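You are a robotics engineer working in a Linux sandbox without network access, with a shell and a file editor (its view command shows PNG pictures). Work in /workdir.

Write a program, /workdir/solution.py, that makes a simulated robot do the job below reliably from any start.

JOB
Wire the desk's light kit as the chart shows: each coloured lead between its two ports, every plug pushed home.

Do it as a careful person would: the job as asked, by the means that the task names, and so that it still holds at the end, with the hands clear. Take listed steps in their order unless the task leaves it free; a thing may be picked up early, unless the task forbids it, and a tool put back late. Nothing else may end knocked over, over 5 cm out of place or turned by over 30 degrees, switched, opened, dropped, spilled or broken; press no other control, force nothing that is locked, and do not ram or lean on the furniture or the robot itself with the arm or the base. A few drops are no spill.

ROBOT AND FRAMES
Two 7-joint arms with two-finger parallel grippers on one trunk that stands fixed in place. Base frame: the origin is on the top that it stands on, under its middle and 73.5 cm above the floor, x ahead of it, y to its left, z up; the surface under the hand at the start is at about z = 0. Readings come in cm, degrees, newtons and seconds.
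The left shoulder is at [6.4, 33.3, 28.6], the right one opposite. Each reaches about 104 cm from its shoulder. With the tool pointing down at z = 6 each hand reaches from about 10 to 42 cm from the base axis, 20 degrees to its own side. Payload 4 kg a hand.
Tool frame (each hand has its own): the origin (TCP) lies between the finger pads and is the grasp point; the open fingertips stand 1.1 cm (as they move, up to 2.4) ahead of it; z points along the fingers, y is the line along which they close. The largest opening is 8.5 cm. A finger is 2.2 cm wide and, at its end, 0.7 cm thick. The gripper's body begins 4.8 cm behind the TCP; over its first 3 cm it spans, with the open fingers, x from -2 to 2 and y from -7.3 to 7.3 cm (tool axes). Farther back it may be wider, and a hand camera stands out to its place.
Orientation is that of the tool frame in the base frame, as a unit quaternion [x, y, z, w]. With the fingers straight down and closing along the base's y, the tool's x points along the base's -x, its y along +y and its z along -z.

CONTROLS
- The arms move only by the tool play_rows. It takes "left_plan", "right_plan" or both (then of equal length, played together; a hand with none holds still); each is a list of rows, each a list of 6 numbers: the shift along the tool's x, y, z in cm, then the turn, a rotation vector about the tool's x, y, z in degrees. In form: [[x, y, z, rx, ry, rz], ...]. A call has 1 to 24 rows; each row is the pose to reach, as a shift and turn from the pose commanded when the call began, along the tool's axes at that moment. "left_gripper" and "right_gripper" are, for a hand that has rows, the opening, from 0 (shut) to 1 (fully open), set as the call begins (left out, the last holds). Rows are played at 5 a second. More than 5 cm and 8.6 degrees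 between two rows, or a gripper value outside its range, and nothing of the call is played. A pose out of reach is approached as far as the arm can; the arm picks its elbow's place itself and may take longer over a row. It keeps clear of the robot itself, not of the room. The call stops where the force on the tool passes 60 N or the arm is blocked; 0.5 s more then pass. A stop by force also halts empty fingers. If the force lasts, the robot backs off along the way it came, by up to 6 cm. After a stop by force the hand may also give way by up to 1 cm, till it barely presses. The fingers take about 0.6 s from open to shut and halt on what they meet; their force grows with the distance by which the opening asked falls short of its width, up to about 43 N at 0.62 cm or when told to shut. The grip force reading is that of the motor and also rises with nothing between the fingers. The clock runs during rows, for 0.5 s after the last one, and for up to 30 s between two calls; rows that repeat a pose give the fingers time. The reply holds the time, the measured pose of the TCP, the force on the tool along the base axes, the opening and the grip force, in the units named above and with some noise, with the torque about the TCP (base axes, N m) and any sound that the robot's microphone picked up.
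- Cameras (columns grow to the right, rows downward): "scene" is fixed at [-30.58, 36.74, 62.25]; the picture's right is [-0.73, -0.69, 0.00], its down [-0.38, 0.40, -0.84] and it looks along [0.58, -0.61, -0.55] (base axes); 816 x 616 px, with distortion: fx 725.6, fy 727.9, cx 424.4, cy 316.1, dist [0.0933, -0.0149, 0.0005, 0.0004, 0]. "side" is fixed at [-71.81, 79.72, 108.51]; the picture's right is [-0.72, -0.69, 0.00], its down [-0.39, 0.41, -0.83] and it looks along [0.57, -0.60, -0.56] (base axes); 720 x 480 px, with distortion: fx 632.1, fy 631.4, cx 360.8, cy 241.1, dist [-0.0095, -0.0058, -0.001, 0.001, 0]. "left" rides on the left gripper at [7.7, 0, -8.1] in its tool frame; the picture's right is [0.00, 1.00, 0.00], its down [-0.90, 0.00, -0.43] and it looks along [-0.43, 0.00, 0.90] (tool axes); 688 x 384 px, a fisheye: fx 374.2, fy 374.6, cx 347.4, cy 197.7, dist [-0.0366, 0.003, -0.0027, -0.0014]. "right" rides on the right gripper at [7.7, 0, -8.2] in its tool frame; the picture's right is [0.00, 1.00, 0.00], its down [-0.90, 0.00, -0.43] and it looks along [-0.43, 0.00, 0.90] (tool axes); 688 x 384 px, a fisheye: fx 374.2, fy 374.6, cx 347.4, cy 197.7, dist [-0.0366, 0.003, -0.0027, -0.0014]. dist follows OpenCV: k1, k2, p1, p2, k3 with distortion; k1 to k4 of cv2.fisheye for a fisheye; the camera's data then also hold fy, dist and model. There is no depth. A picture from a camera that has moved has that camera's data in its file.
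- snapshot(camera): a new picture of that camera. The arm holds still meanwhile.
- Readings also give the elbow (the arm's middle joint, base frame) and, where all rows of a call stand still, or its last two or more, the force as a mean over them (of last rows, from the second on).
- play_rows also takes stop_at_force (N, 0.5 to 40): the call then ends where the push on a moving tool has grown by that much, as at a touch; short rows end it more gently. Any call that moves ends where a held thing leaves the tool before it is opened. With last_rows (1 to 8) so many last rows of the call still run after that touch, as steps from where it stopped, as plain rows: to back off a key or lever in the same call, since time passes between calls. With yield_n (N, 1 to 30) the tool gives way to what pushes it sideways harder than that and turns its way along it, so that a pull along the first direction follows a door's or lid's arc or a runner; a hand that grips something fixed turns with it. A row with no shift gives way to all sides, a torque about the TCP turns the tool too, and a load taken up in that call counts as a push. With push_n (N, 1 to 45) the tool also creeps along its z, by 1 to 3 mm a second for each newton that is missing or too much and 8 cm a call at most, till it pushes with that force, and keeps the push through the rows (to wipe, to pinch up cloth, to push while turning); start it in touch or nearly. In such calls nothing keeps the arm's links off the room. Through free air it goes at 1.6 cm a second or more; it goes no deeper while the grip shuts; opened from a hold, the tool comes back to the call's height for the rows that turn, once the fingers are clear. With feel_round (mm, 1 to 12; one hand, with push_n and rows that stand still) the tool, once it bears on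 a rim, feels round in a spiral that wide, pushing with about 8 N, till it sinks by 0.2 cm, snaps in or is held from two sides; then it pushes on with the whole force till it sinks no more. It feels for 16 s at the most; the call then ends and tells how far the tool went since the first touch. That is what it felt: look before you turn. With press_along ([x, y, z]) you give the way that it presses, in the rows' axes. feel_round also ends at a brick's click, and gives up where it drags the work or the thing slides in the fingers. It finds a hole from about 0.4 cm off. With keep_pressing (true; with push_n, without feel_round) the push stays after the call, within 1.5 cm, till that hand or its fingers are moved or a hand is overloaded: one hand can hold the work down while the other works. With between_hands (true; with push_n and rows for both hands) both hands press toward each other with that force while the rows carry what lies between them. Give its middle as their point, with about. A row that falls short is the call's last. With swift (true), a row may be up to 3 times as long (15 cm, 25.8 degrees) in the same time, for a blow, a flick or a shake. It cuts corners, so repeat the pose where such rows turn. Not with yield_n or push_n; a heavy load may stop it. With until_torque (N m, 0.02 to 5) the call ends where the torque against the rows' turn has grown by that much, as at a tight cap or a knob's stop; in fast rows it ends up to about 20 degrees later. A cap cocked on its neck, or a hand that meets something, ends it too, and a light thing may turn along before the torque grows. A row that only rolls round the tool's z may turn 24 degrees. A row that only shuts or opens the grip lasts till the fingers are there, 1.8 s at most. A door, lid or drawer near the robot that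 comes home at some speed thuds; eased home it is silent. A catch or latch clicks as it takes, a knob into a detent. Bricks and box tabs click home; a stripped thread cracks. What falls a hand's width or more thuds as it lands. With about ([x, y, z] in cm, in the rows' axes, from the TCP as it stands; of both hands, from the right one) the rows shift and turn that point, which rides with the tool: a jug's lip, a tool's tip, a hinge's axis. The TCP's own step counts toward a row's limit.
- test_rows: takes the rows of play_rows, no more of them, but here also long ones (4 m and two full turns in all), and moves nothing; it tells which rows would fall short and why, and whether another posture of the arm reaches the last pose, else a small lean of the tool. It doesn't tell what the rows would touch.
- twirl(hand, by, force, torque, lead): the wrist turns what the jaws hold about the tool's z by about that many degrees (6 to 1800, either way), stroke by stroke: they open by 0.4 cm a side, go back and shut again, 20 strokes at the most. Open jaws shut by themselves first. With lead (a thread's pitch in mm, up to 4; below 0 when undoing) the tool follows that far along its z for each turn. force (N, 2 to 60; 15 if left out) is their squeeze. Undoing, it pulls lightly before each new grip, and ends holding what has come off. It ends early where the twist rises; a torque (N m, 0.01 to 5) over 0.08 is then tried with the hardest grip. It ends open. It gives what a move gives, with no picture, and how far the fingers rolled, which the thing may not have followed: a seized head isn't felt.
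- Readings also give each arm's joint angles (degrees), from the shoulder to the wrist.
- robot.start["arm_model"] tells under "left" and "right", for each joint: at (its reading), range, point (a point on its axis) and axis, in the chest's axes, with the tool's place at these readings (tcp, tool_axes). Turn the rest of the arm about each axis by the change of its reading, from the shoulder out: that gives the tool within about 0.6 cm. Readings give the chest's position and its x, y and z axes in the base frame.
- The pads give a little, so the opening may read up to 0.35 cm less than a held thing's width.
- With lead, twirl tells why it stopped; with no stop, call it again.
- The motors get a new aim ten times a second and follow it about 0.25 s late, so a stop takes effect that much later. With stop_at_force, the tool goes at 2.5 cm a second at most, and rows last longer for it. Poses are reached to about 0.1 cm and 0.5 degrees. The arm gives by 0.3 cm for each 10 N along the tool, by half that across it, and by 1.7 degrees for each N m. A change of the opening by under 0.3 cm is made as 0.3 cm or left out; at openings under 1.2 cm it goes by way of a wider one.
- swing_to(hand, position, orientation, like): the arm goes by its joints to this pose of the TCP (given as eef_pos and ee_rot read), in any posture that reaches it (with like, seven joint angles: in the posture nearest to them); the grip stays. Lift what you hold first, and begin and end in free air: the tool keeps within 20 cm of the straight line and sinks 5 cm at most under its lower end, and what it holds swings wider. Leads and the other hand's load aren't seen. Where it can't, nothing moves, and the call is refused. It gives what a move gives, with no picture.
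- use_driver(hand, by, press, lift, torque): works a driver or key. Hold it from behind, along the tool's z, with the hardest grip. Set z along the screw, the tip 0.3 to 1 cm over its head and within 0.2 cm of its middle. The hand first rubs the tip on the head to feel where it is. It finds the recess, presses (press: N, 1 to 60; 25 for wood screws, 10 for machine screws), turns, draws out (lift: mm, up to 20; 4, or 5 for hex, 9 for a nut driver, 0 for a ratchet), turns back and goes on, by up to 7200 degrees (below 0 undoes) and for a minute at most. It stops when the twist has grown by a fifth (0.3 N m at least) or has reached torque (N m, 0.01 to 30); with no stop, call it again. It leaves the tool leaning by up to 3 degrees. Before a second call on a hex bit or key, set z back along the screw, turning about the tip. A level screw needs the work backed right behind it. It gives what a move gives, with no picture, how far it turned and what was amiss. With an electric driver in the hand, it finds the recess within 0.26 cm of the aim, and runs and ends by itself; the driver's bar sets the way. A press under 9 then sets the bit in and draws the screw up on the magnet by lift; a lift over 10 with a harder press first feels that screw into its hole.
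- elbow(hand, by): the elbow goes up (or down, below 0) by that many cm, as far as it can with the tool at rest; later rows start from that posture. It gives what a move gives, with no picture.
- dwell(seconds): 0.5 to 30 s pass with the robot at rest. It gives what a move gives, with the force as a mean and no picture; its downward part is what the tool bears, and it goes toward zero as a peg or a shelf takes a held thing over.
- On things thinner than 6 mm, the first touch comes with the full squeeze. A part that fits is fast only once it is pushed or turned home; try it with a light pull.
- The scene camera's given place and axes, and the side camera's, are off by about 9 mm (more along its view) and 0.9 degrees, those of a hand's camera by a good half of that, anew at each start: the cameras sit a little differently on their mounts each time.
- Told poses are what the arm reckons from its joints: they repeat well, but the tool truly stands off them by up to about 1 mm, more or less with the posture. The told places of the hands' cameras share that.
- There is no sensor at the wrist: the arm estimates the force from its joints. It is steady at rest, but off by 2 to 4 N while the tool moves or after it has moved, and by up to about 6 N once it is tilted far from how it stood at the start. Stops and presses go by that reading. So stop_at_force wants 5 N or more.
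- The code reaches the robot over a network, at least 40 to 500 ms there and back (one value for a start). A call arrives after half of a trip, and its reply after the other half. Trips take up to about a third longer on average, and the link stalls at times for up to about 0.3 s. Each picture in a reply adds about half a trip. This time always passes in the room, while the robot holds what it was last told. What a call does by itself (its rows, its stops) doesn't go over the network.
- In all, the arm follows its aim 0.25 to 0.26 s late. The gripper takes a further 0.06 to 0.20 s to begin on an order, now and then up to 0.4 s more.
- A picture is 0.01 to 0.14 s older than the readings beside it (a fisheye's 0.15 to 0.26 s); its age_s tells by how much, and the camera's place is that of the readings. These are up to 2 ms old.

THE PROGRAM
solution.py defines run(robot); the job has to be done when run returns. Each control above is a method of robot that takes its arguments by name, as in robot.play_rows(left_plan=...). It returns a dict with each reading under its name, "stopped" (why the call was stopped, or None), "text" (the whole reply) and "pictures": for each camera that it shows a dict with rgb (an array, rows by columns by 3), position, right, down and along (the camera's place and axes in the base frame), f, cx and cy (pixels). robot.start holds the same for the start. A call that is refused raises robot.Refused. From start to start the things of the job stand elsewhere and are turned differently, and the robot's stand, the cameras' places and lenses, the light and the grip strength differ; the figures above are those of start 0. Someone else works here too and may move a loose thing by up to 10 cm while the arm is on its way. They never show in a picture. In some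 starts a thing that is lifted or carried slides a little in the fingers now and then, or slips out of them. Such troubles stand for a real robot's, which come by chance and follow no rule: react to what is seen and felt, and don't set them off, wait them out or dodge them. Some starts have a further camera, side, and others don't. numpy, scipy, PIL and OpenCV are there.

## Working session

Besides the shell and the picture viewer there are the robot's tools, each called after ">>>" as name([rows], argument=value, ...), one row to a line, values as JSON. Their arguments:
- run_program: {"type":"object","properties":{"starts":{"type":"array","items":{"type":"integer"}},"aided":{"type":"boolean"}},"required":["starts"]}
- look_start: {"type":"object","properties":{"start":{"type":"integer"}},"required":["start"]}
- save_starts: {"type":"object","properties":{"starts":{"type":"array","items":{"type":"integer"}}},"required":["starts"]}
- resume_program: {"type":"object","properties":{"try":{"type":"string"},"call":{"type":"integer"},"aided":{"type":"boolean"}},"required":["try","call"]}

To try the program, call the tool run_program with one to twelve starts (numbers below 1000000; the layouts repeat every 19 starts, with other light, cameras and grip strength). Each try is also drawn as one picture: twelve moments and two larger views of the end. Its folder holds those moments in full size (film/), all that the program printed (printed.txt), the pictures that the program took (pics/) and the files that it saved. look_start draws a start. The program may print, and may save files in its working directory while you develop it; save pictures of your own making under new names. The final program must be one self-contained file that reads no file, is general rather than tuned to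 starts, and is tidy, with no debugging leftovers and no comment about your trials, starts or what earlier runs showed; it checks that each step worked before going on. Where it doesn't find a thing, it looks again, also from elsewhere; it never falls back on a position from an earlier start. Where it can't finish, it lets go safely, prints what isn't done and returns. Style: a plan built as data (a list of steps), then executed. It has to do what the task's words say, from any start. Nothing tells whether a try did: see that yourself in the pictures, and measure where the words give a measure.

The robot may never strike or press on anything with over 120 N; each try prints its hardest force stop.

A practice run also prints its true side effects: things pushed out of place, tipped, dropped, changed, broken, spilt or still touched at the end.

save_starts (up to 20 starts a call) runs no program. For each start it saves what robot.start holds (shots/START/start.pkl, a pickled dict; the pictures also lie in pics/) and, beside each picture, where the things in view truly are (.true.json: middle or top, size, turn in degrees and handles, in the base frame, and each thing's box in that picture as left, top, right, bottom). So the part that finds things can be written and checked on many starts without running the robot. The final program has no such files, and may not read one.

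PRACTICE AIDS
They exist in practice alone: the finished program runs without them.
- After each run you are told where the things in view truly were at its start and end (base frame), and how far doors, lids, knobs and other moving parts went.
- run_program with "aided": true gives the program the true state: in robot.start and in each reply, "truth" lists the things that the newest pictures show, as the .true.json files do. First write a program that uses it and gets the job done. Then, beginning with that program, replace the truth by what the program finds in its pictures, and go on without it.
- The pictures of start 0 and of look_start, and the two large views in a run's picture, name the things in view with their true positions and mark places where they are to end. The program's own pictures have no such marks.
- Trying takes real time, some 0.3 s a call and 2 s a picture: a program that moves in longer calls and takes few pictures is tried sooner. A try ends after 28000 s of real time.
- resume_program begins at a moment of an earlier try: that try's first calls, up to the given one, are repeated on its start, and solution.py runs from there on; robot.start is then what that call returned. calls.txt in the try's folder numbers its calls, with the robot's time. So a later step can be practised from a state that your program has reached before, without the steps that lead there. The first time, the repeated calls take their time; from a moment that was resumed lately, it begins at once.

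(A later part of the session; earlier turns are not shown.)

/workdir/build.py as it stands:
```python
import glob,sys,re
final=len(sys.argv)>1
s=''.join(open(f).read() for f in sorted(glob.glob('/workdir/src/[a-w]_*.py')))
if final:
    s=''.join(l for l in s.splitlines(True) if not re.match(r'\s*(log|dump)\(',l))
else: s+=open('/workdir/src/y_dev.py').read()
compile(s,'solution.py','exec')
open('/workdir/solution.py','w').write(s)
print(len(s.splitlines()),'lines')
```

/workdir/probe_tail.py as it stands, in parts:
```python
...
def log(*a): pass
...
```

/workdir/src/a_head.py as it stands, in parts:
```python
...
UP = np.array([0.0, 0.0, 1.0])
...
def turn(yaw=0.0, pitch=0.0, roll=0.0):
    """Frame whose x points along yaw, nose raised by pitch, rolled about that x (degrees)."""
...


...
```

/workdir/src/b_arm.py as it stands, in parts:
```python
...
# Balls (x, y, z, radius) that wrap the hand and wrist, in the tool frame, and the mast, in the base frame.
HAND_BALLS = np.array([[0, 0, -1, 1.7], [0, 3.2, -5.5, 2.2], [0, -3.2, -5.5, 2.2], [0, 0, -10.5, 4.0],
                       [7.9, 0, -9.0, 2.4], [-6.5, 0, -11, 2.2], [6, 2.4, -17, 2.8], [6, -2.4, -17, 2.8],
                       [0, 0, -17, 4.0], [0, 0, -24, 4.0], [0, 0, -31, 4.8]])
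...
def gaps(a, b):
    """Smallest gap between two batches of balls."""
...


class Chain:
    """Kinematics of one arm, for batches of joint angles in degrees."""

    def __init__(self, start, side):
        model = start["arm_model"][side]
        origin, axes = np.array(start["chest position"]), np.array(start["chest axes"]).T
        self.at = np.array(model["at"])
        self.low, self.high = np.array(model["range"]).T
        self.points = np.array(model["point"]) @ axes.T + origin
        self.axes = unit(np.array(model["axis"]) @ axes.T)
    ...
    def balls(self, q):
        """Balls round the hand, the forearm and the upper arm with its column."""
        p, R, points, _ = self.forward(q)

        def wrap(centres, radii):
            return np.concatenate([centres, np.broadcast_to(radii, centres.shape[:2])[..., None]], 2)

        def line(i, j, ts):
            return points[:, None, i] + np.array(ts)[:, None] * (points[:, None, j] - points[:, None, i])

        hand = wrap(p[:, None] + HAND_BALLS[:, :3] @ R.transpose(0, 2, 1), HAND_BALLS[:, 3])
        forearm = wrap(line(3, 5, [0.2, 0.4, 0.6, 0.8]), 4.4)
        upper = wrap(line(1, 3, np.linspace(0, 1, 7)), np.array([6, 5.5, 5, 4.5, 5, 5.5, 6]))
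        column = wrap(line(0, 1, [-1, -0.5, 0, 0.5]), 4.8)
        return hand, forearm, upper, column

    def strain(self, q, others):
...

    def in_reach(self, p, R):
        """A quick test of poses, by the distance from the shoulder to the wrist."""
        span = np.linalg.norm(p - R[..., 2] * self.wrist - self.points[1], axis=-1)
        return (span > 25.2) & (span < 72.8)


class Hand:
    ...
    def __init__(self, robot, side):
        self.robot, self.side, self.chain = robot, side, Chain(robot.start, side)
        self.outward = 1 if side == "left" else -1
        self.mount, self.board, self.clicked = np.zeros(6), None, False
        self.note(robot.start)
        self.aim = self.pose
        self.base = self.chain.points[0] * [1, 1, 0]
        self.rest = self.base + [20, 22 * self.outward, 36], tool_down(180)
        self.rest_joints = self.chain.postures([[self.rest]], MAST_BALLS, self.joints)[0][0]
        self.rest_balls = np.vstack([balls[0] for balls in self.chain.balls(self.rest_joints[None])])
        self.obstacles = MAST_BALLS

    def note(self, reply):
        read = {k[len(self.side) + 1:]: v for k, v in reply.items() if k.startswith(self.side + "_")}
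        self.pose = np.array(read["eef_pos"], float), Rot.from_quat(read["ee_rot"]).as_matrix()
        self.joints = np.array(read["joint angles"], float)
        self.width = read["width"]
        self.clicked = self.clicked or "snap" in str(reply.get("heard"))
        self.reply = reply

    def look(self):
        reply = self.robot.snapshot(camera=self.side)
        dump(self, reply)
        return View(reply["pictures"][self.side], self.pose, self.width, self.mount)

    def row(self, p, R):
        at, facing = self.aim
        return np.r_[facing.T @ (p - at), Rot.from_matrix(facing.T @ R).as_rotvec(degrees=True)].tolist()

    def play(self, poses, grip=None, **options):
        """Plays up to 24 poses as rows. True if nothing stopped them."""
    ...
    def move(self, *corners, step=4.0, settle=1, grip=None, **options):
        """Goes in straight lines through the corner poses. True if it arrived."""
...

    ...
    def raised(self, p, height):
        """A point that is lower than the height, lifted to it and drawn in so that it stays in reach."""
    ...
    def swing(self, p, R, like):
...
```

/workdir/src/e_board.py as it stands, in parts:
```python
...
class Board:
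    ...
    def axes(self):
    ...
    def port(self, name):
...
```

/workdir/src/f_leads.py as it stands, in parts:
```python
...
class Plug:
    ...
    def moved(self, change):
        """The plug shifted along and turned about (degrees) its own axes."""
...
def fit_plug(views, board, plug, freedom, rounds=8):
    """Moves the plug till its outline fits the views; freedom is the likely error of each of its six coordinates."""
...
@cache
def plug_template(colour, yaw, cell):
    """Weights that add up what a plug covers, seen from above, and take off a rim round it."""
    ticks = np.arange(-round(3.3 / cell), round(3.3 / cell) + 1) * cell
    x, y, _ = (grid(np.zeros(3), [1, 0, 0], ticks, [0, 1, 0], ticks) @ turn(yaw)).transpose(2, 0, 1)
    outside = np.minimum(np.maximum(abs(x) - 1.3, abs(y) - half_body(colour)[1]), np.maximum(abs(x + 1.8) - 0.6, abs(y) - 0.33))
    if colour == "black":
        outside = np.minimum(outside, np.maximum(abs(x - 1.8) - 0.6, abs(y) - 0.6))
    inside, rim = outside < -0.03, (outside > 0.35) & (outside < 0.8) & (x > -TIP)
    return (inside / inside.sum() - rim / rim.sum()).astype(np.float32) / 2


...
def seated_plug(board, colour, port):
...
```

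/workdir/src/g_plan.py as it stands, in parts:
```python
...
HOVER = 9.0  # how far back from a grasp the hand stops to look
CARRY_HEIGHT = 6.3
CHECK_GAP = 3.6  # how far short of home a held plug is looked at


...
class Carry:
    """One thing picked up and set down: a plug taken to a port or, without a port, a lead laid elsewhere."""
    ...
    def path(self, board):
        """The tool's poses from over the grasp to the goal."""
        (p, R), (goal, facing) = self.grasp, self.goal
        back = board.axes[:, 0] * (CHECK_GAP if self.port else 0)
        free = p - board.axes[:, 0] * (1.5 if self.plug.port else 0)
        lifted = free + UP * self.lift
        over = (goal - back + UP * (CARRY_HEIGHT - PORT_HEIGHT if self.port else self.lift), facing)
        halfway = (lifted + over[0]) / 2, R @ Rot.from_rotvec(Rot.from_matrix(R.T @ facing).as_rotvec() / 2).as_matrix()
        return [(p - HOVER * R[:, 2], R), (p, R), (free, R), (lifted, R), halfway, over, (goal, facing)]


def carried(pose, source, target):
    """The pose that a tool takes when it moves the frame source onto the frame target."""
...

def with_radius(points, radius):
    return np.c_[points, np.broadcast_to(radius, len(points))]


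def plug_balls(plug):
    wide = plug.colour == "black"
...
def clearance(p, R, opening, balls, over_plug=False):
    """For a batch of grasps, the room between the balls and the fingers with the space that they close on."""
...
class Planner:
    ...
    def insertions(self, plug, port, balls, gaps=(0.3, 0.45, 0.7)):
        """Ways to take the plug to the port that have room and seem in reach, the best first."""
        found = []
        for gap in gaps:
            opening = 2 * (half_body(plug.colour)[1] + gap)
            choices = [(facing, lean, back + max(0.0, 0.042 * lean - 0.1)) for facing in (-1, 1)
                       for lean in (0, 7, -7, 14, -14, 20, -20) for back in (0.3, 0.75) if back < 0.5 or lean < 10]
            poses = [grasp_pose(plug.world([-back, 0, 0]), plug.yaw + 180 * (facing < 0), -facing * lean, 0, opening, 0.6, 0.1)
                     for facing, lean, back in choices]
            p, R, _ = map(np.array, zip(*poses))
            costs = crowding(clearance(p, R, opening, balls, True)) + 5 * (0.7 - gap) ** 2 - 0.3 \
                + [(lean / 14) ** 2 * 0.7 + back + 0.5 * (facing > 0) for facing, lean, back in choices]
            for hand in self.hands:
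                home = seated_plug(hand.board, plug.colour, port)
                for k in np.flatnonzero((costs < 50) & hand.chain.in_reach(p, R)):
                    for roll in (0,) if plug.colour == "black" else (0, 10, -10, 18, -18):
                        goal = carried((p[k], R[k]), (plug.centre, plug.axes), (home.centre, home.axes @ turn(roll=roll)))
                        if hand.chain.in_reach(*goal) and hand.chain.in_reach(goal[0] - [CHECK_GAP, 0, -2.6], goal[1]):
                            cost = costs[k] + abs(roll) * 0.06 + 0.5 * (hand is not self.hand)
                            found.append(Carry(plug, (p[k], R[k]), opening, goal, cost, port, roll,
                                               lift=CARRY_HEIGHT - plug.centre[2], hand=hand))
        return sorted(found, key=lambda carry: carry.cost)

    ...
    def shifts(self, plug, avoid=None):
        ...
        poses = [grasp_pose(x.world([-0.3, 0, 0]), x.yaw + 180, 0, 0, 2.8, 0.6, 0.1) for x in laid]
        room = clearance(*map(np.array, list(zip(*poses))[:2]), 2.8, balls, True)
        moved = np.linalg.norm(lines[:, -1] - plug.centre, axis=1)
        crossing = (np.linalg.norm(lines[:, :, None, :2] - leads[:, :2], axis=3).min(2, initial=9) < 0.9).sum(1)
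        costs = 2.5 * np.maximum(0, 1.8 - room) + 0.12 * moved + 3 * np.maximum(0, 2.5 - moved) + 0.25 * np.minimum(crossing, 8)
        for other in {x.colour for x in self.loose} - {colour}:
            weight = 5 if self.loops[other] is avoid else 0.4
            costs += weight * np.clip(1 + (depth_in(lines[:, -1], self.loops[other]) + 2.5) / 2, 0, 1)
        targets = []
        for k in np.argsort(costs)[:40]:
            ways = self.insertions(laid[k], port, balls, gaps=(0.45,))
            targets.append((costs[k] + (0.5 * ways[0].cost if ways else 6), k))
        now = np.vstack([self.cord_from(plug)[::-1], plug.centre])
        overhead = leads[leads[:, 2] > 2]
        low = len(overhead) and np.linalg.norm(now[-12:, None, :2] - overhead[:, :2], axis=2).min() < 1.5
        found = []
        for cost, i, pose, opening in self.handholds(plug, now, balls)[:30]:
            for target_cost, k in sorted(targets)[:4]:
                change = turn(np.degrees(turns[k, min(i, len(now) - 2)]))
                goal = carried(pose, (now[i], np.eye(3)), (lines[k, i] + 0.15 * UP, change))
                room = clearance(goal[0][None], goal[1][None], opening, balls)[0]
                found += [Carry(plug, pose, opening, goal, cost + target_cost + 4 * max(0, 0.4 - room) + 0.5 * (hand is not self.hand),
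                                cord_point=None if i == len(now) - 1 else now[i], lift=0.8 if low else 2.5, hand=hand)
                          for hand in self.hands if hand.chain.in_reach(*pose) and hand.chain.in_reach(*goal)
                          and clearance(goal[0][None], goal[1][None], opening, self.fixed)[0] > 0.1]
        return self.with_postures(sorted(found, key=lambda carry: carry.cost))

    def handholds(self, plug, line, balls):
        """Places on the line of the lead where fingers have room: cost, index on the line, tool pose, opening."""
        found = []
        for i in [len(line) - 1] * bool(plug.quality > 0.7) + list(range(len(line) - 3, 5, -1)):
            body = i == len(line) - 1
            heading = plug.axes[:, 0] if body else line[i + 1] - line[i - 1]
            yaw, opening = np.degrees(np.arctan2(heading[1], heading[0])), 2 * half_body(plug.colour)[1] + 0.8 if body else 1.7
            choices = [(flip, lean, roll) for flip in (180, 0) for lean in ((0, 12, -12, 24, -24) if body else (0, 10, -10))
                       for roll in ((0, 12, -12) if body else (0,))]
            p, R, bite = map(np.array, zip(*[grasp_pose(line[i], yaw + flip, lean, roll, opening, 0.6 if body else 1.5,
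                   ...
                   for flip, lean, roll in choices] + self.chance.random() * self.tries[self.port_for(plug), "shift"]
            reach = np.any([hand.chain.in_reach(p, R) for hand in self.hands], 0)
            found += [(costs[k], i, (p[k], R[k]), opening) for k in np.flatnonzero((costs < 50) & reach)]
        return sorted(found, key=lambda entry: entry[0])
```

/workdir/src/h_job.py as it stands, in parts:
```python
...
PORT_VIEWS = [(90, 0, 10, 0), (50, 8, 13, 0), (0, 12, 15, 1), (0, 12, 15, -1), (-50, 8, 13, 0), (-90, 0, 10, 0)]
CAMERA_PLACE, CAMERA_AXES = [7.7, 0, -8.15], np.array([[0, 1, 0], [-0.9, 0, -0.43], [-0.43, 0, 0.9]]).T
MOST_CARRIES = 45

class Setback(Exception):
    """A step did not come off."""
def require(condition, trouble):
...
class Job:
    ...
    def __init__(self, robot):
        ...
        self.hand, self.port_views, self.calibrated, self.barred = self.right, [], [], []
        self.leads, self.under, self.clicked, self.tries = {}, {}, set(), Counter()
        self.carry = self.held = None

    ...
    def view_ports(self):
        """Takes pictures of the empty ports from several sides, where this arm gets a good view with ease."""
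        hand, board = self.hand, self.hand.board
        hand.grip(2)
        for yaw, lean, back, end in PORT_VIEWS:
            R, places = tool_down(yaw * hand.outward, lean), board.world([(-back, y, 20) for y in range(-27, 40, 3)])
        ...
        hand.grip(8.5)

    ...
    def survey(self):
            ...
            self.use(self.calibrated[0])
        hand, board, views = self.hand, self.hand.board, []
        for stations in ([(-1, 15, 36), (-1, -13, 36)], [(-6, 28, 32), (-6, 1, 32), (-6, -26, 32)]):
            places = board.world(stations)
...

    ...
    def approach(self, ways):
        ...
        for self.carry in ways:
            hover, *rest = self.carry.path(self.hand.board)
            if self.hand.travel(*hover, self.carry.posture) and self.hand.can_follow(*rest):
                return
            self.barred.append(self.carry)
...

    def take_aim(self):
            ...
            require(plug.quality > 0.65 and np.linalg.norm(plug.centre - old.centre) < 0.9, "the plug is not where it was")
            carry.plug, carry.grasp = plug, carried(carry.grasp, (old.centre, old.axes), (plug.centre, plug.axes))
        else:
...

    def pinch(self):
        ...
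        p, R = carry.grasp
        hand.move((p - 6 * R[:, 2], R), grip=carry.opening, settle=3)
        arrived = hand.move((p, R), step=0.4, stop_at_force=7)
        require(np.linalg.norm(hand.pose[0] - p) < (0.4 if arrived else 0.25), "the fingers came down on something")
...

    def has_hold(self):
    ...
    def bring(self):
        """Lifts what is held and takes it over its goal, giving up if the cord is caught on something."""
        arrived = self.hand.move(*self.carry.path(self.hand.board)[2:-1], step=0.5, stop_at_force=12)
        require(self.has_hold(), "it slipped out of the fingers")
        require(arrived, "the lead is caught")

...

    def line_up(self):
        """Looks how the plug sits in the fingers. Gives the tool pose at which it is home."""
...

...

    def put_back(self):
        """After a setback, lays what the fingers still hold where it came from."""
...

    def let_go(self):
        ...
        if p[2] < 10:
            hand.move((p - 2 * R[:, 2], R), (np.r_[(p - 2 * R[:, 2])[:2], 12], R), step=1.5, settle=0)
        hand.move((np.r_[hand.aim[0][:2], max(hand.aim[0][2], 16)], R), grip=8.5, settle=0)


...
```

>>> run_program(starts=[1,2,3], aided=true)

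```text
start 1: the program ran to its end; ended at 809 s after 255 calls; force stops 0; side effects: none; picture: runs/013_start1/film.png
truly, at the start (base frame, cm): black lead middle [13.1, -7.1, 0.3]; black plug middle [14.0, 5.4, 0.6], turned -9.0 degrees; black plug middle [17.6, -18.7, 0.6], turned -154.0 degrees; red lead middle [15.7, 3.5, 0.3]; red plug middle [19.4, 15.6, 0.7], turned -22.0 degrees; red plug middle [17.2, -8.6, 0.7], turned -168.0 degrees; yellow lead middle [27.4, -17.6, 0.3]; yellow plug middle [30.0, -5.3, 0.7], turned -16.0 degrees; yellow plug middle [30.3, -29.7, 0.7], turned -162.0 degrees; blue lead middle [25.9, -26.1, 0.4]; blue plug middle [28.1, -13.8, 0.7], turned -13.0 degrees; blue plug middle [29.0, -38.2, 0.7], turned -161.0 degrees; amber bulb middle [41.5, -51.3, 4.7], turned -90.0 degrees; white bulb middle [33.5, -51.3, 4.7], turned -90.0 degrees; amber bulb middle [25.5, -51.3, 4.7], turned -90.0 degrees; end cap middle [42.5, -57.8, 1.4], turned -90.0 degrees
truly, at the end (base frame, cm): black lead middle [13.1, -7.1, 0.3]; black plug middle [14.0, 5.4, 0.6], turned -9.0 degrees; black plug middle [17.6, -18.7, 0.6], turned -154.0 degrees; red lead middle [15.7, 3.5, 0.3]; red plug middle [19.4, 15.6, 0.7], turned -22.0 degrees; red plug middle [17.2, -8.6, 0.7], turned -168.0 degrees; yellow lead middle [27.4, -17.6, 0.3]; yellow plug middle [30.0, -5.3, 0.7], turned -16.0 degrees; yellow plug middle [30.3, -29.7, 0.7], turned -162.0 degrees; blue lead middle [25.9, -26.1, 0.4]; blue plug middle [28.1, -13.8, 0.7], turned -13.0 degrees; blue plug middle [29.0, -38.2, 0.7], turned -161.0 degrees; castor socket middle [28.4, 25.0, 2.0], turned -90.0 degrees; castor socket middle [28.4, 29.4, 2.0], turned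 -90.0 degrees; castor socket middle [33.0, 25.0, 2.0], turned -90.0 degrees; socket holder middle [33.0, 27.2, 1.0], turned -90.0 degrees

start 2: the program ran to its end; ended at 773 s after 253 calls; force stops 0; side effects: none; picture: runs/013_start2/film.png
truly, at the start (base frame, cm): black lead middle [27.3, 5.8, 0.3]; black plug middle [29.4, 18.1, 0.6], turned -14.0 degrees; black plug middle [30.6, -6.2, 0.6], turned -160.0 degrees; red lead middle [11.0, -6.7, 0.4]; red plug middle [11.2, 5.8, 0.7], turned -5.0 degrees; red plug middle [16.3, -18.0, 0.7], turned -150.0 degrees; yellow lead middle [13.4, -20.1, 0.3]; yellow plug middle [18.4, -8.7, 0.7], turned -28.0 degrees; yellow plug middle [13.7, -32.6, 0.7], turned -174.0 degrees; blue lead middle [22.2, -24.7, 0.3]; blue plug middle [24.1, -12.3, 0.7], turned -13.0 degrees; blue plug middle [25.8, -36.6, 0.7], turned -159.0 degrees; amber bulb middle [41.5, -51.3, 4.7], turned -90.0 degrees; white bulb middle [33.5, -51.3, 4.7], turned -90.0 degrees; amber bulb middle [25.5, -51.3, 4.7], turned -90.0 degrees; bulb holder middle [29.5, -51.3, 1.3], turned -90.0 degrees
truly, at the end (base frame, cm): black lead middle [27.3, 5.8, 0.3]; black plug middle [29.4, 18.1, 0.6], turned -14.0 degrees; black plug middle [30.6, -6.2, 0.6], turned -160.0 degrees; red lead middle [11.0, -6.7, 0.4]; red plug middle [11.2, 5.8, 0.7], turned -5.0 degrees; red plug middle [16.3, -18.0, 0.7], turned -150.0 degrees; yellow lead middle [13.4, -20.1, 0.3]; yellow plug middle [18.4, -8.7, 0.7], turned -28.0 degrees; yellow plug middle [13.7, -32.6, 0.7], turned -174.0 degrees; blue lead middle [22.2, -24.7, 0.3]; blue plug middle [24.1, -12.3, 0.7], turned -13.0 degrees; blue plug middle [25.8, -36.6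, 0.7], turned -159.0 degrees; castor socket middle [28.4, 25.0, 2.0], turned -90.0 degrees; castor socket middle [28.4, 29.4, 2.0], turned -90.0 degrees; castor socket middle [33.0, 25.0, 2.0], turned -90.0 degrees; socket holder middle [33.0, 27.2, 1.0], turned -90.0 degrees

start 3: the program ran to its end; ended at 854 s after 253 calls; force stops 0; side effects: none; picture: runs/013_start3/film.png
truly, at the start (base frame, cm): black lead middle [13.3, -5.2, 0.3]; black plug middle [14.6, 7.2, 0.6], turned -10.0 degrees; black plug middle [17.5, -16.9, 0.6], turned -156.0 degrees; red lead middle [18.7, 8.3, 0.3]; red plug middle [20.1, 20.7, 0.7], turned -11.0 degrees; red plug middle [22.6, -3.5, 0.7], turned -157.0 degrees; yellow lead middle [11.8, -18.1, 0.4]; yellow plug middle [15.9, -6.3, 0.7], turned -24.0 degrees; yellow plug middle [13.3, -30.5, 0.7], turned -169.0 degrees; blue lead middle [26.1, -25.0, 0.3]; blue plug middle [30.1, -13.2, 0.7], turned -23.0 degrees; blue plug middle [27.6, -37.4, 0.7], turned -169.0 degrees; amber bulb middle [41.5, -51.3, 4.7], turned -90.0 degrees; white bulb middle [33.5, -51.3, 4.7], turned -90.0 degrees; end cap middle [42.5, -57.8, 1.4], turned -90.0 degrees; amber bulb middle [25.5, -51.3, 4.7], turned -90.0 degrees
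truly, at the end (base frame, cm): black lead middle [13.3, -5.2, 0.3]; black plug middle [14.6, 7.2, 0.6], turned -10.0 degrees; black plug middle [17.5, -16.9, 0.6], turned -156.0 degrees; red lead middle [18.7, 8.3, 0.3]; red plug middle [20.1, 20.7, 0.7], turned -11.0 degrees; red plug middle [22.6, -3.5, 0.7], turned -157.0 degrees; yellow lead middle [11.8, -18.1, 0.4]; yellow plug middle [15.9, -6.3, 0.7], turned -24.0 degrees; yellow plug middle [13.3, -30.5, 0.7], turned -169.0 degrees; blue lead middle [26.1, -25.0, 0.3]; blue plug middle [30.1, -13.2, 0.7], turned -23.0 degrees; blue plug middle [27.6, -37.4, 0.7], turned -169.0 degrees; castor socket middle [28.4, 25.0, 2.0], turned -90.0 degrees; castor socket middle [28.4, 29.4, 2.0], turned -90.0 degrees; castor socket middle [33.0, 25.0, 2.0], turned -90.0 degrees; socket holder middle [33.0, 27.2, 1.0], turned -90.0 degrees
```

```bash
cd /workdir && sed -i "s/runs\/012\*/runs\/013*/" t21.py && python t21.py | cut -c1-150 | sort -k6,6 -k7,7n | awk '{print}' | sed 's/own .* \[ *\([0-9.]*\) *\(-*[0-9.]*\) *\([0-9.]*\) *\] \[/\1 \2 \3 [/' | cut -c1-120 | awk 'NR%2==1'
```

```text
l 0 robot's body other   0.0  5 25 mast  10.4 20 10 15.79 -32.18 8.99 [ 0.71  0.68 -0.17] [-0.13 -0.12 -0.98]
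l 0 robot's body other   0.1  4 24 mast   9.1  5  2 0.22 -0.91 0.34 [ 0.08 -0.33 -0.94]
r 0 robot's body other   0.1  7 15 mast   3.9 21 13 7.38 18.37 9.03 [ 0.22  0.98 -0.  ] [-0. -0. -1.]
l 0 robot's body other   0.3  5 24 mast   7.6 21 11 14.74 -30.03 5. [ 0.35  0.92 -0.17] [-0.06 -0.16 -0.99]
l 0 robot's body other   0.3  6 25 mast   8.3 21 11 17.36 -20.84 5.02 [-0.44 -0.88 -0.17] [ 0.08  0.15 -0.99]
l 0 robot's body other   0.3  7 25 mast  12.4 20 10 18.25 -28.8 4.95 [-0.87  0.5  -0.  ] [ 0.    0.01 -1.  ]
l 0 robot's body other   0.4  6 25 mast  12.1 20 10 14.82 -19.95 5. [-0.   -0.98 -0.17] [ 0.    0.17 -0.98]
l 0 robot's body other   0.4  7 25 mast  14.1 20 11 12.99 -21.75 4.95 [-0.98 -0.21 -0.  ] [-0.  0. -1.]
l 0 robot's body other   0.5  5 24 mast  15.3 20 10 8.49 -24.79 4.93 [ 0.86  0.37 -0.34] [-0.31 -0.13 -0.94]
l 0 robot's body other   0.5  7 25 mast  13.7  1  2 11.66 -21.09 5.02 [-0.95 -0.3  -0.  ] [ 0.  0. -1.]
l 0 robot's body other   0.6  4 24 mast  12.4 20 10 20.47 -27.44 5.01 [-0.96 -0.3   0.  ] [-0. -0. -1.]
l 0 robot's body other   0.7  6 25 mast   3.6 21 12 0.39 -0.91 0.17 [ 0.07 -0.16 -0.99]
l 0 robot's body other   0.8  2 23 mast   0.8 21 12 13.43 -28.14 4.99 [ 0.02  0.94 -0.34] [-0.01 -0.34 -0.94]
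l 0 robot's body other   0.9  6 15 mast  12.4 20 10 16.69 -38. 9.02 [-0.5  -0.8   0.34] [-0.18 -0.29 -0.94]
l 0 robot's body other   0.9  7 25 mast  14.2 20 10 11.57 -24.71 4.98 [-0.94  0.02  0.34] [-0.34  0.01 -0.94]
r 0 robot's body other   1.0 10 16 mast   1.7 21 12 0.98 0.03 0.18 [ 0.18  0.   -0.98]
l 0 robot's body other   1.3  1 24 mast  16.8 19  9 11. -24.64 8.95 [ 0.94 -0.1  -0.34] [-0.34  0.03 -0.94]
r 0 robot's body other   1.4  1 24 mast  11.1 21 12 15.27 32.12 9.01 [ 0.42 -0.84 -0.34] [-0.15  0.31 -0.94]
l 0 robot's body other   1.5  6 15 mast   9.4 20 10 18.22 -34.99 9.05 [-0.27 -0.95  0.18] [-0.05 -0.17 -0.98]
l 0 robot's body other   1.6 10 16 mast   8.4 20 10 0.46 -0.87 0.17 [ 0.08 -0.15 -0.98]
l 0 robot's body other   1.7  1 23 mast   7.0 21 12 0.74 -0.57 0.34 [ 0.27 -0.21 -0.94]
l 0 robot's body other   1.8  1 23 mast   1.9 21 12 0.93 -0.16 0.34 [ 0.33 -0.06 -0.94]
l 0 robot's body other   1.8  6 15 mast  13.5 20 11 0.14 -0.93 0.34 [ 0.05 -0.34 -0.94]
l 0 robot's body other   1.9  6 15 mast  12.9 21 12 0.51 -0.79 0.34 [ 0.18 -0.28 -0.94]
l 0 robot's body other   2.0  1 24 mast   9.4 21 11 9.32 -21.95 8.9 [ 0.93 -0.16 -0.34] [-0.34  0.06 -0.94]
r 0 robot's body other   2.0  1 24 mast  13.7  4  5 8.87 21.06 8.97 [-0.83 -0.53  0.17] [-0.15 -0.09 -0.98]
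l 0 robot's body other   2.0  2 23 mast   6.0 21 12 17.43 -30.2 5.02 [-0.11  0.93 -0.34] [ 0.04 -0.34 -0.94]
r 0 robot's body other   2.1  1 24 mast  14.4  4  2 13.91 23.83 9.03 [-0.65 -0.76  0.  ] [ 0. -0. -1.]
l 0 robot's body other   2.1  2 24 mast  13.7  4  2 16.02 -25.85 8.98 [-0.65  0.68 -0.34] [ 0.23 -0.25 -0.94]
l 0 robot's body other   2.2  2 23 mast   6.0 20  9 18.49 -32.76 5.02 [-0.01  1.   -0.  ] [ 0. -0. -1.]
l 0 robot's body other   2.2  2 23 mast  13.3 20 10 17.01 -27.13 4.98 [-0.66  0.75 -0.  ] [ 0.  0. -1.]
l 0 robot's body other   2.2  2 24 mast  16.8 19  9 16.83 -27.2 8.96 [-0.47  0.88 -0.  ] [-0. -0. -1.]
r 0 robot's body other   2.3  1 24 mast  15.3 20 10 16.84 27.04 8.98 [-0.62 -0.78  0.  ] [ 0. -0. -1.]
r 0 robot's body other   2.4  2 24 mast  14.2 20 10 15.44 24.97 9.01 [ 0.52  0.86 -0.01] [-0.   -0.01 -1.  ]
l 0 robot's body other   2.5  1 23 mast  11.6 20 10 0.03 -0.94 0.34 [ 0.01 -0.34 -0.94]
r 0 robot's body other   2.5 14 16 mast   8.9 20  8 17.21 26.29 8.97 [ 0.08  0.94 -0.34] [-0.03 -0.34 -0.94]
l 0 robot's body other  -0.0  5 24 mast   3.6 21 12 11.47 -26.74 5.02 [ 0.02  0.94 -0.34] [-0.   -0.34 -0.94]
l 0 robot's body other  -0.1  4 24 mast  14.3 20 10 15.31 -26.44 4.94 [-0.85 -0.39  0.34] [-0.31 -0.14 -0.94]
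l 0 robot's body other  -0.1  4 24 mast  17.2  1  2 13.11 -24.5 5.01 [-0.8  -0.5   0.34] [-0.29 -0.18 -0.94]
l 0 robot's body other  -0.2  5 25 mast   5.5 21 12 13.46 -29.1 9.01 [ 0.47  0.82 -0.34] [-0.17 -0.3  -0.94]
r 0 robot's body other  -0.2 10 16 mast   9.2 21 12 17.04 18.77 8.99 [-0.84  0.42 -0.35] [ 0.31 -0.15 -0.94]
l 0 robot's body other  -0.5  5 25 mast   1.0 21 12 0.7 0.72 0. [-0.  0. -1.]
l 0 robot's body other  -0.6  5 24 mast  18.0  7  2 13.1 -28.74 5.02 [ 0.52  0.79 -0.34] [-0.19 -0.28 -0.94]
l 0 robot's body other  -0.8  5 24 mast   8.4 20  9 17.19 -32.78 5. [ 0.9  -0.44 -0.  ] [-0.  0. -1.]
l 0 robot's body other  -0.8  5 25 mast  15.0 20 11 13.09 -29.02 8.99 [ 0.64  0.69 -0.34] [-0.24 -0.25 -0.94]
l 0 robot's body other  -0.9  5 25 mast   8.4 21 11 0.72 0.69 0. [ 0.  0. -1.]
l 0 robot's body other  -1.1  5 25 mast  12.0 20 10 14. -32.05 8.99 [ 0.91  0.22 -0.34] [-0.33 -0.08 -0.94]
r 0 robot's body other  -1.1  5 25 mast  12.0 20  9 14.01 32.24 9. [ 0.93 -0.11 -0.34] [-0.34  0.04 -0.94]
l 0 robot's body other  -1.5  5 25 mast   6.5 21 12 13.72 -27.53 9.01 [ 0.69  0.7  -0.17] [-0.12 -0.12 -0.99]
r 0 robot's body other  -1.8  5 25 mast   9.0 21 11 0.89 -0.45 0. [ 0. -0. -1.]
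l 0 he other arm other  -1.8  5 24 mast   5.8 21 11 0.48 0.88 0. [-0.  0. -1.]
l 0 he other arm other  -1.3  5 24 mast  10.9 20 10 13.89 -25.34 4.97 [ 0.93  0.36 -0.  ] [-0. -0. -1.]
l 0 he other arm other  -1.1 10 16 mast  13.0  4  2 0.49 0.85 0.18 [ 0.09  0.15 -0.98]
l 0 he other arm other  -1.0  5 24 mast   7.2 20 10 1. 0.02 0. [ 0.  0. -1.]
l 0 he other arm other  -0.9 10 16 mast  14.5  2  2 0.65 0.74 0.17 [ 0.11  0.13 -0.98]
l 0 he other arm other  -0.5 10 16 mast   8.3 20  9 0.98 0.08 0.17 [ 0.17  0.02 -0.98]
r 0 he other arm other  -0.4 10 16 mast   2.7 21 12 0.88 -0.44 0.18 [ 0.16 -0.08 -0.98]
l 0 he other arm other  -0.3  6 15 mast   8.0 20  9 17.68 -28.93 8.93 [-0.31 -0.94 -0.17] [ 0.06  0.16 -0.98]
l 0 he other arm other  -0.1  7 15 mast  12.3  1  2 8.73 -18.98 8.96 [-0.6 -0.8 -0. ] [-0.  0. -1.]
l 0 he other arm other   0.0  5 25 mast   2.6 21 12 10.96 -23.34 8.98 [ 0.87  0.5  -0.  ] [-0. -0. -1.]
r 0 he other arm other   0.1  6 15 mast  14.1  2  2 12.12 20.69 8.95 [-0.94  0.34 -0.  ] [-0. -0. -1.]
r 0 he other arm other   0.1  7 15 mast  13.7 20 10 19.2 27.38 8.95 [-0.58  0.81 -0.  ] [ 0. -0. -1.]
r 0 he other arm other   0.3  6 15 mast  15.0 12 10 16.11 20.52 8.95 [-0.93  0.32 -0.17] [ 0.16 -0.06 -0.99]
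l 0 he other arm other   0.4  6 15 mast  16.2 20 11 15.32 -22.87 8.94 [ 0.07 -1.   -0.  ] [-0. -0. -1.]
l 0 he other arm other   0.5  5 24 mast   8.9 20 10 0.72 0.67 0.17 [ 0.13  0.12 -0.98]
l 0 he other arm other   0.6  4 25 mast  17.7  1  2 13.99 -24.57 9. [-0.56 -0.76  0.34] [-0.2  -0.27 -0.94]
l 0 he other arm other   0.6  6 25 mast  10.6 21 11 10.21 -19.03 4.96 [ 0.44 -0.88 -0.17] [-0.08  0.16 -0.98]
r 0 he other arm other   0.6  7 15 mast  13.5 20 11 16.92 31.24 9.04 [-0.06  0.94  0.34] [-0.02  0.34 -0.94]
l 0 he other arm other   0.7  7 15 mast  14.3 20 11 18.36 -23.22 8.95 [-0.98 -0.01 -0.17] [ 0.17  0.   -0.98]
l 0 he other arm other   0.8  6 15 mast   6.9 13 10 0.51 -0.79 0.34 [ 0.19 -0.29 -0.94]
l 0 he other arm other   0.8 10 16 mast   7.9 20 10 0.4 0.9 0.17 [ 0.07  0.16 -0.99]
r 0 he other arm other   1.0 10 16 mast   1.5 21 12 0.8 0.5 0.34 [ 0.29  0.18 -0.94]
l 0 he other arm other   1.1  7 15 mast  15.4  1  2 9.27 -21.86 9.04 [-0.93  0.17  0.34] [-0.33  0.06 -0.94]
l 0 he other arm other   1.2  4 24 mast   9.6  5  2 0.17 -0.97 0.17 [ 0.03 -0.17 -0.99]
l 0 he other arm other   1.3  7 15 mast  14.8  1  2 8.33 -21.38 8.94 [-0.92  0.2   0.34] [-0.33  0.07 -0.94]
Counter({(0, "the arm would meet the robot's body"): 99, (0, 'the arm would meet the other arm'): 51})
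```

```bash
cd /workdir && python - <<'EOF'
def sub(f,a,b):
    s=open(f).read(); assert s.count(a)==1,(f,a,s.count(a)); open(f,'w').write(s.replace(a,b))
B,G,H='src/b_arm.py','src/g_plan.py','src/h_job.py'
sub(B,'[0, 3.2, -5.5, 2.2], [0, -3.2, -5.5, 2.2]','[0, 4.2, -6, 2.2], [0, -4.2, -6, 2.2]')
sub(B,'''class Chain:
''','''def hand_balls(p, R):
    """The balls round the hand for a batch of tool poses."""
    centres = p[:, None] + HAND_BALLS[:, :3] @ R.transpose(0, 2, 1)
    return with_radius(centres, HAND_BALLS[:, 3])


def with_radius(points, radius):
    return np.concatenate([points, np.broadcast_to(radius, points.shape[:-1])[..., None]], -1)


class Chain:
''')
sub(B,'''        def wrap(centres, radii):
            return np.concatenate([centres, np.broadcast_to(radii, centres.shape[:2])[..., None]], 2)

''','')
sub(B,'''        hand = wrap(p[:, None] + HAND_BALLS[:, :3] @ R.transpose(0, 2, 1), HAND_BALLS[:, 3])
        forearm = wrap(line(3, 5, [0.2, 0.4, 0.6, 0.8]), 4.4)
        upper = wrap(line(1, 3, np.linspace(0, 1, 7)), np.array([6, 5.5, 5, 4.5, 5, 5.5, 6]))
        column = wrap(line(0, 1, [-1, -0.5, 0, 0.5]), 4.8)
        return hand, forearm, upper, column
''','''        forearm = with_radius(line(3, 5, [0.2, 0.4, 0.6, 0.8]), 4.4)
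        upper = with_radius(line(1, 3, np.linspace(0, 1, 7)), [6, 5.5, 5, 4.5, 5, 5.5, 6])
        column = with_radius(line(0, 1, [-1, -0.5, 0, 0.5]), 4.8)
        return hand_balls(p, R), forearm, upper, column
''')
sub(B,'''    def in_reach(self, p, R):
        """A quick test of poses, by the distance from the shoulder to the wrist."""
        span = np.linalg.norm(p - R[..., 2] * self.wrist - self.points[1], axis=-1)
        return (span > 25.2) & (span < 72.8)

''','')
sub(B,'''self.chain.balls(self.rest_joints[None])])
''','''self.chain.balls(self.rest_joints[None])]) + [0, 0, 0, 1.2]
''')
sub(B,'''    def look(self):''','''    def ease(self, p, R):
        """A quick test of a batch of poses: how many centimetres they are from being out of reach or in the way."""
        span = np.linalg.norm(p - R[..., 2] * self.chain.wrist - self.chain.points[1], axis=-1)
        return np.minimum.reduce([span - 25.2, 72.8 - span, gaps(hand_balls(p, R), self.obstacles) - 0.3])

    def look(self):''')
sub(G,'''def with_radius(points, radius):
    return np.c_[points, np.broadcast_to(radius, len(points))]


''','')
# path with look-out distance and retreat
sub(G,'''CHECK_GAP = 3.6  # how far short of home a held plug is looked at
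''','')
sub(G,'''        """The tool's poses from over the grasp to the goal."""
        (p, R), (goal, facing) = self.grasp, self.goal
        back = board.axes[:, 0] * (CHECK_GAP if self.port else 0)
        free = p - board.axes[:, 0] * (1.5 if self.plug.port else 0)
''','''        """The tool's poses from over the grasp to the goal, and up again. A plug is held up where only mat is behind it."""
        (p, R), (goal, facing), inward = self.grasp, self.goal, board.axes[:, 0]
        sight = facing @ np.subtract([0, 0, 1.8], CAMERA_PLACE)
        back = inward * (np.clip(CARRY_HEIGHT * sight @ inward / -sight[2] + 0.6, 3.6, 9) if self.port else 0)
        free = p - inward * (1.5 if self.plug.port else 0)
''')
sub(G,'''halfway, over, (goal, facing)]''','''halfway, over, (goal, facing),
                (goal - 5 * facing[:, 2], facing)]''')
sub(H,'''CAMERA_PLACE, CAMERA_AXES = [7.7, 0, -8.15], np.array([[0, 1, 0], [-0.9, 0, -0.43], [-0.43, 0, 0.9]]).T
''','')
sub('src/c_view.py','''pictures

''','''pictures

CAMERA_PLACE, CAMERA_AXES = [7.7, 0, -8.15], np.array([[0, 1, 0], [-0.9, 0, -0.43], [-0.43, 0, 0.9]]).T


''')
sub(H,'path(self.hand.board)[2:-1]','path(self.hand.board)[2:-2]')
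sub(G,'''                for k in np.flatnonzero((costs < 50) & hand.chain.in_reach(p, R)):
                    for roll in (0,) if plug.colour == "black" else (0, 10, -10, 18, -18):
                        goal = carried((p[k], R[k]), (plug.centre, plug.axes), (home.centre, home.axes @ turn(roll=roll)))
                        if hand.chain.in_reach(*goal) and hand.chain.in_reach(goal[0] - [CHECK_GAP, 0, -2.6], goal[1]):
                            cost = costs[k] + abs(roll) * 0.06 + 0.5 * (hand is not self.hand)
                            found.append(Carry(plug, (p[k], R[k]), opening, goal, cost, port, roll,
                                               lift=CARRY_HEIGHT - plug.centre[2], hand=hand))
''','''                ease = np.minimum(hand.ease(p, R), hand.ease(p - HOVER * R[:, :, 2], R))
                for roll in () if ease.max() < 0 else (0,) if plug.colour == "black" else (0, 10, -10, 18, -18):
                    change = home.axes @ turn(roll=roll) @ plug.axes.T
                    goal, facing = home.centre + (p - plug.centre) @ change.T, change @ R
                    reached = np.minimum(hand.ease(goal, facing), hand.ease(goal + [-3.6, 0, 2.6], facing)) > 0
                    for k in np.flatnonzero((costs < 50) & (ease > 0) & reached):
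                        cost = costs[k] + abs(roll) * 0.06 + 0.15 * max(0, 3 - ease[k]) ** 2 + 0.5 * (hand is not self.hand)
                        found.append(Carry(plug, (p[k], R[k]), opening, (goal[k], facing[k]), cost, port, roll,
                                           lift=CARRY_HEIGHT - plug.centre[2], hand=hand))
''')
sub(G,'''        targets = []
        for k in np.argsort(costs)[:40]:
            ways = self.insertions(laid[k], port, balls, gaps=(0.45,))
            targets.append((costs[k] + (0.5 * ways[0].cost if ways else 6), k))
''','''        targets = []
        for distance in ((0, 5), (5, 9), (9, 99)):
            rated = []
            for k in [k for k in np.argsort(costs) if distance[0] <= moved[k] < distance[1]][:20]:
                ways = self.insertions(laid[k], port, balls, gaps=(0.45,))
                rated.append((costs[k] + (0.7 * min(ways[0].cost, 8) if ways else 7), k))
            targets += sorted(rated)[:3]
''')
sub(G,'''            for target_cost, k in sorted(targets)[:4]:
                change = turn(np.degrees(turns[k, min(i, len(now) - 2)]))
                goal = carried(pose, (now[i], np.eye(3)), (lines[k, i] + 0.15 * UP, change))
                room = clearance(goal[0][None], goal[1][None], opening, balls)[0]
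                found += [Carry(plug, pose, opening, goal, cost + target_cost + 4 * max(0, 0.4 - room) + 0.5 * (hand is not self.hand),
                                cord_point=None if i == len(now) - 1 else now[i], lift=0.8 if low else 2.5, hand=hand)
                          for hand in self.hands if hand.chain.in_reach(*pose) and hand.chain.in_reach(*goal)
                          and clearance(goal[0][None], goal[1][None], opening, self.fixed)[0] > 0.1]
''','''            # The cord between the fingers and the plug takes up a small move by bending.
            least = 1.0 + 0.4 * (len(now) - 1 - i) + 1.2 * min(self.tries[port, "shift"], 4)
            for target_cost, k in targets:
                change = turn(np.degrees(turns[k, min(i, len(now) - 2)]))
                goal = carried(pose, (now[i], np.eye(3)), (lines[k, i] + 0.15 * UP, change))
                p, R = map(np.array, zip(goal, pose))
                if clearance(p[:1], R[:1], opening, self.fixed)[0] > 0.1:
                    total = cost + target_cost + 4 * max(0, 0.4 - clearance(p[:1], R[:1], opening, balls)[0]) \\
                        + 0.7 * max(0, least - moved[k])
                    found += [Carry(plug, pose, opening, goal, total + 0.5 * (hand is not self.hand), hand=hand,
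                                    cord_point=None if i == len(now) - 1 else now[i], lift=0.8 if low else 2.5)
                              for hand in self.hands if hand.ease(p, R).min() > 0]
''')
sub(G,'''            reach = np.any([hand.chain.in_reach(p, R) for hand in self.hands], 0)
''','''            reach = np.any([np.minimum(hand.ease(p, R), hand.ease(p - HOVER * R[:, :, 2], R)) > 0 for hand in self.hands], 0)
''')
# job
sub(H,'''        hand, board, views = self.hand, self.hand.board, []
''','''        hand, board = self.hand, self.hand.board
        views = self.views = []
''')
sub(H,'''        self.leads, self.under, self.clicked, self.tries = {}, {}, set(), Counter()''','''        self.views, self.leads, self.under, self.clicked, self.tries = [], {}, {}, set(), Counter()''')
sub(H,'''            hover, *rest = self.carry.path(self.hand.board)
''','''            hover, *rest = self.carry.path(self.hand.board)
            self.hand.grip(self.carry.opening)
''')
sub(H,'''            carry.plug, carry.grasp = plug,''','''            plug = plug if plug.port else tilted([*self.views, view], hand.board, plug)
            carry.plug, carry.grasp = plug,''')
sub('src/f_leads.py','''@cache
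def plug_template''','''def tilted(views, board, plug):
    """The loose plug with one end raised, if the views agree that it lies so, as it does where its cord rests on something."""
    fit = fit_plug(views, board, plug, [0.4, 0.4, 0.5, 0, 15, 8], 14)
    pitch = np.degrees(np.arcsin(fit.axes[2, 0]))
    log('    tilt', round(pitch, 1), fit.centre - plug.centre, round(fit.quality, 2))
    if abs(pitch) < 5 or fit.quality < 0.8:
        return plug
    pitch -= np.sign(pitch) * max(0.0, 5 - (abs(pitch) - 5) / 3)
    return replace(plug, centre=plug.centre + UP * 1.1 * abs(np.sin(np.radians(pitch))), axes=turn(plug.yaw, pitch))


@cache
def plug_template''')
sub(H,'''        hand.move((p - 6 * R[:, 2], R), grip=carry.opening, settle=3)
''','''        hand.move((p - 6 * R[:, 2], R))
''')
sub(H,'''        require(arrived, "the lead is caught")''','''        self.barred += [] if arrived else [self.carry]
        require(arrived, "the lead is caught, or the arm can't go on")''')
s=open(H).read()
a=s.index('    def line_up(self):');b=s.index('    def put_back(self):')
s=s[:a]+'''    def line_up(self, pitch):
        """Looks how the plug sits in the fingers. Gives the tool pose at which it is home, with its nose raised by pitch."""
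        hand, (p, R) = self.hand, self.hand.pose
        if np.linalg.norm(hand.aim[0] - p) > 0.12:
            hand.aim = hand.pose
        believed = replace(self.held, centre=p + R @ self.held.centre, axes=R @ self.held.axes)
        plug = fit_plug([hand.look()], hand.board, believed, [0.3, 0, 0.15, 0, 0, 0])
        log('    held', (plug.centre - believed.centre) @ believed.axes, Rot.from_matrix(believed.axes.T @ plug.axes).as_rotvec(degrees=True), round(plug.quality, 2), 'believed', believed.centre)
        require(plug.quality > 0.4, "the plug is not seen in the fingers")
        home = seated_plug(hand.board, plug.colour, self.carry.port)
        return carried((p, R), (plug.centre, plug.axes), (home.centre, home.axes @ turn(0, pitch, self.carry.roll)))

    def push_home(self):
        """Sets the plug to the port, feels for the hole if it bears on the rim, and pushes till it clicks."""
        hand, inward = self.hand, self.hand.board.axes[:, 0]
        lookout = hand.aim
        for pitch in (0, 7, -7):
            goal, R = self.line_up(pitch)

            def short():
                return (goal - hand.pose[0]) @ inward

            hand.clicked = False
            require(hand.move((goal - 1.6 * inward, R), step=0.5, stop_at_force=12), "the way to the port is barred")
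            hand.move((goal + 1.2 * inward, R), step=0.25, stop_at_force=12)
            log('    touch', round(short(), 2), hand.pose[0] - goal)
            if 0.75 < short() < 1.5 and not hand.clicked and self.has_hold():
                hand.play([hand.aim] * 5, push_n=25, feel_round=4, press_along=(inward @ R).tolist())
                log('    felt', round(short(), 2), hand.pose[0] - goal)
            # The arm gives, so the push grows with the distance by which it is sent past the port.
            seat = hand.pose[0] + short() * inward
            for past in (1.3, 1.9, 2.5):
                if short() < 0.85 and not hand.clicked and self.has_hold() and -hand.force @ inward < 34:
                    hand.move((seat + past * inward, R), step=0.15, stop_at_force=36)
                    log('    pushed', round(short(), 2), hand.pose[0] - goal, hand.clicked)
            hand.move((seat - short() * inward, R), settle=0)
            require(self.has_hold(), "it slipped out of the fingers")
            if hand.clicked:
                self.clicked.add(self.carry.port)
            if hand.clicked or short() < 0.1:
                self.held = None
                return
            require(hand.move((seat - (short() + 2.5) * inward, R), lookout, step=0.4, stop_at_force=30), "the plug is stuck")
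        raise Setback("the plug did not go in")

'''+s[b:]
open(H,'w').write(s)
sub(B,'''        self.width = read["width"]
''','''        self.width, self.force = read["width"], np.array(read["ft_force"], float)
''')
sub(H,'''            hand.move((p - 2 * R[:, 2], R), (np.r_[(p - 2 * R[:, 2])[:2], 12], R), step=1.5, settle=0)
        hand.move((np.r_[hand.aim[0][:2], max(hand.aim[0][2], 16)], R), grip=8.5, settle=0)
''','''            hand.move((p - 5 * R[:, 2], R), step=1.5, settle=0)
        for height, grip in ((12, None), (16, 8.5)):
            clear = hand.raised(hand.aim[0], height) if grip else np.r_[hand.aim[0][:2], max(hand.aim[0][2], height)]
            arrived = hand.move((clear, hand.aim[1]), grip=grip, settle=0)
        if not arrived:
            hand.swing(hand.raised(hand.aim[0], 22), hand.aim[1], hand.joints)
''')
EOF
grep -n "in_reach\|CHECK_GAP" src/*.py; python build.py; cat t16.py
```

```text
1385 lines
from dev import *
import dev
class Rb: start=pickle.load(open('shots/0/start.pkl','rb'))
def replay(run,idx,quiet=True):
    S=shots(run);J=Job(Rb);J.calibrated=J.hands
    for h in J.hands: h.board=Board(*[s for s in S[:max(idx)+1] if s['side']==h.side and s['board']][-1]['board'])
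    for h in J.hands:
        if h.side==S[idx[0]]['side']: J.hand=h;h.joints=S[idx[-1]]['q']
        else: h.joints=h.rest_joints
    V=[mk(S[k]) for k in idx];l=dev.log
    if quiet: dev.log=lambda *a:0
    J.leads={c:find_lead(V,J.hand.board,c,J.plugged(V,c)) for c in WIRING};dev.log=l
    for L in J.leads.values():
        for p in L.plugs: p.home=bool(p.port)
    f={c:L for c,L in J.leads.items() if L.plugs}
    J.under={c:{o for o in f if o!=c and lies_under(V,f[c],f[o])} for c in f}
    return J,V,S
if __name__=='__main__':
    run=sys.argv[1];idx=list(map(int,sys.argv[2].split(',')))
    J,V,S=replay(run,idx,len(sys.argv)<4);t=time.time()
    w=Planner(J.hands,J.hand,WIRING,J.leads,J.under,Counter()).choose();print(time.time()-t,J.under)
    for c in w[:3]: print('->',c.plug.colour,c.port,c.hand.side,c.grasp[0],c.grasp[1][:,2],c.goal[0],c.cord_point,round(c.cost,1),c.opening,c.roll,c.posture.round())
    ims=[]
    for v in V:
        im=overlay(v,J.leads.values(),2)
        if w:
            for (p,R),col in((w[0].grasp,(0,255,0)),(w[0].goal,(0,255,255))):
                for sg in(1,-1):
                    q=p+np.array([[-1.1,sg*w[0].opening/2,2.4],[1.1,sg*w[0].opening/2,2.4]])@R.T
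                    cv2.polylines(im,[np.round(v.pixels(q)*2).astype(np.int32)],False,col,2)
        ims.append(im)
    tile(ims,1)
```

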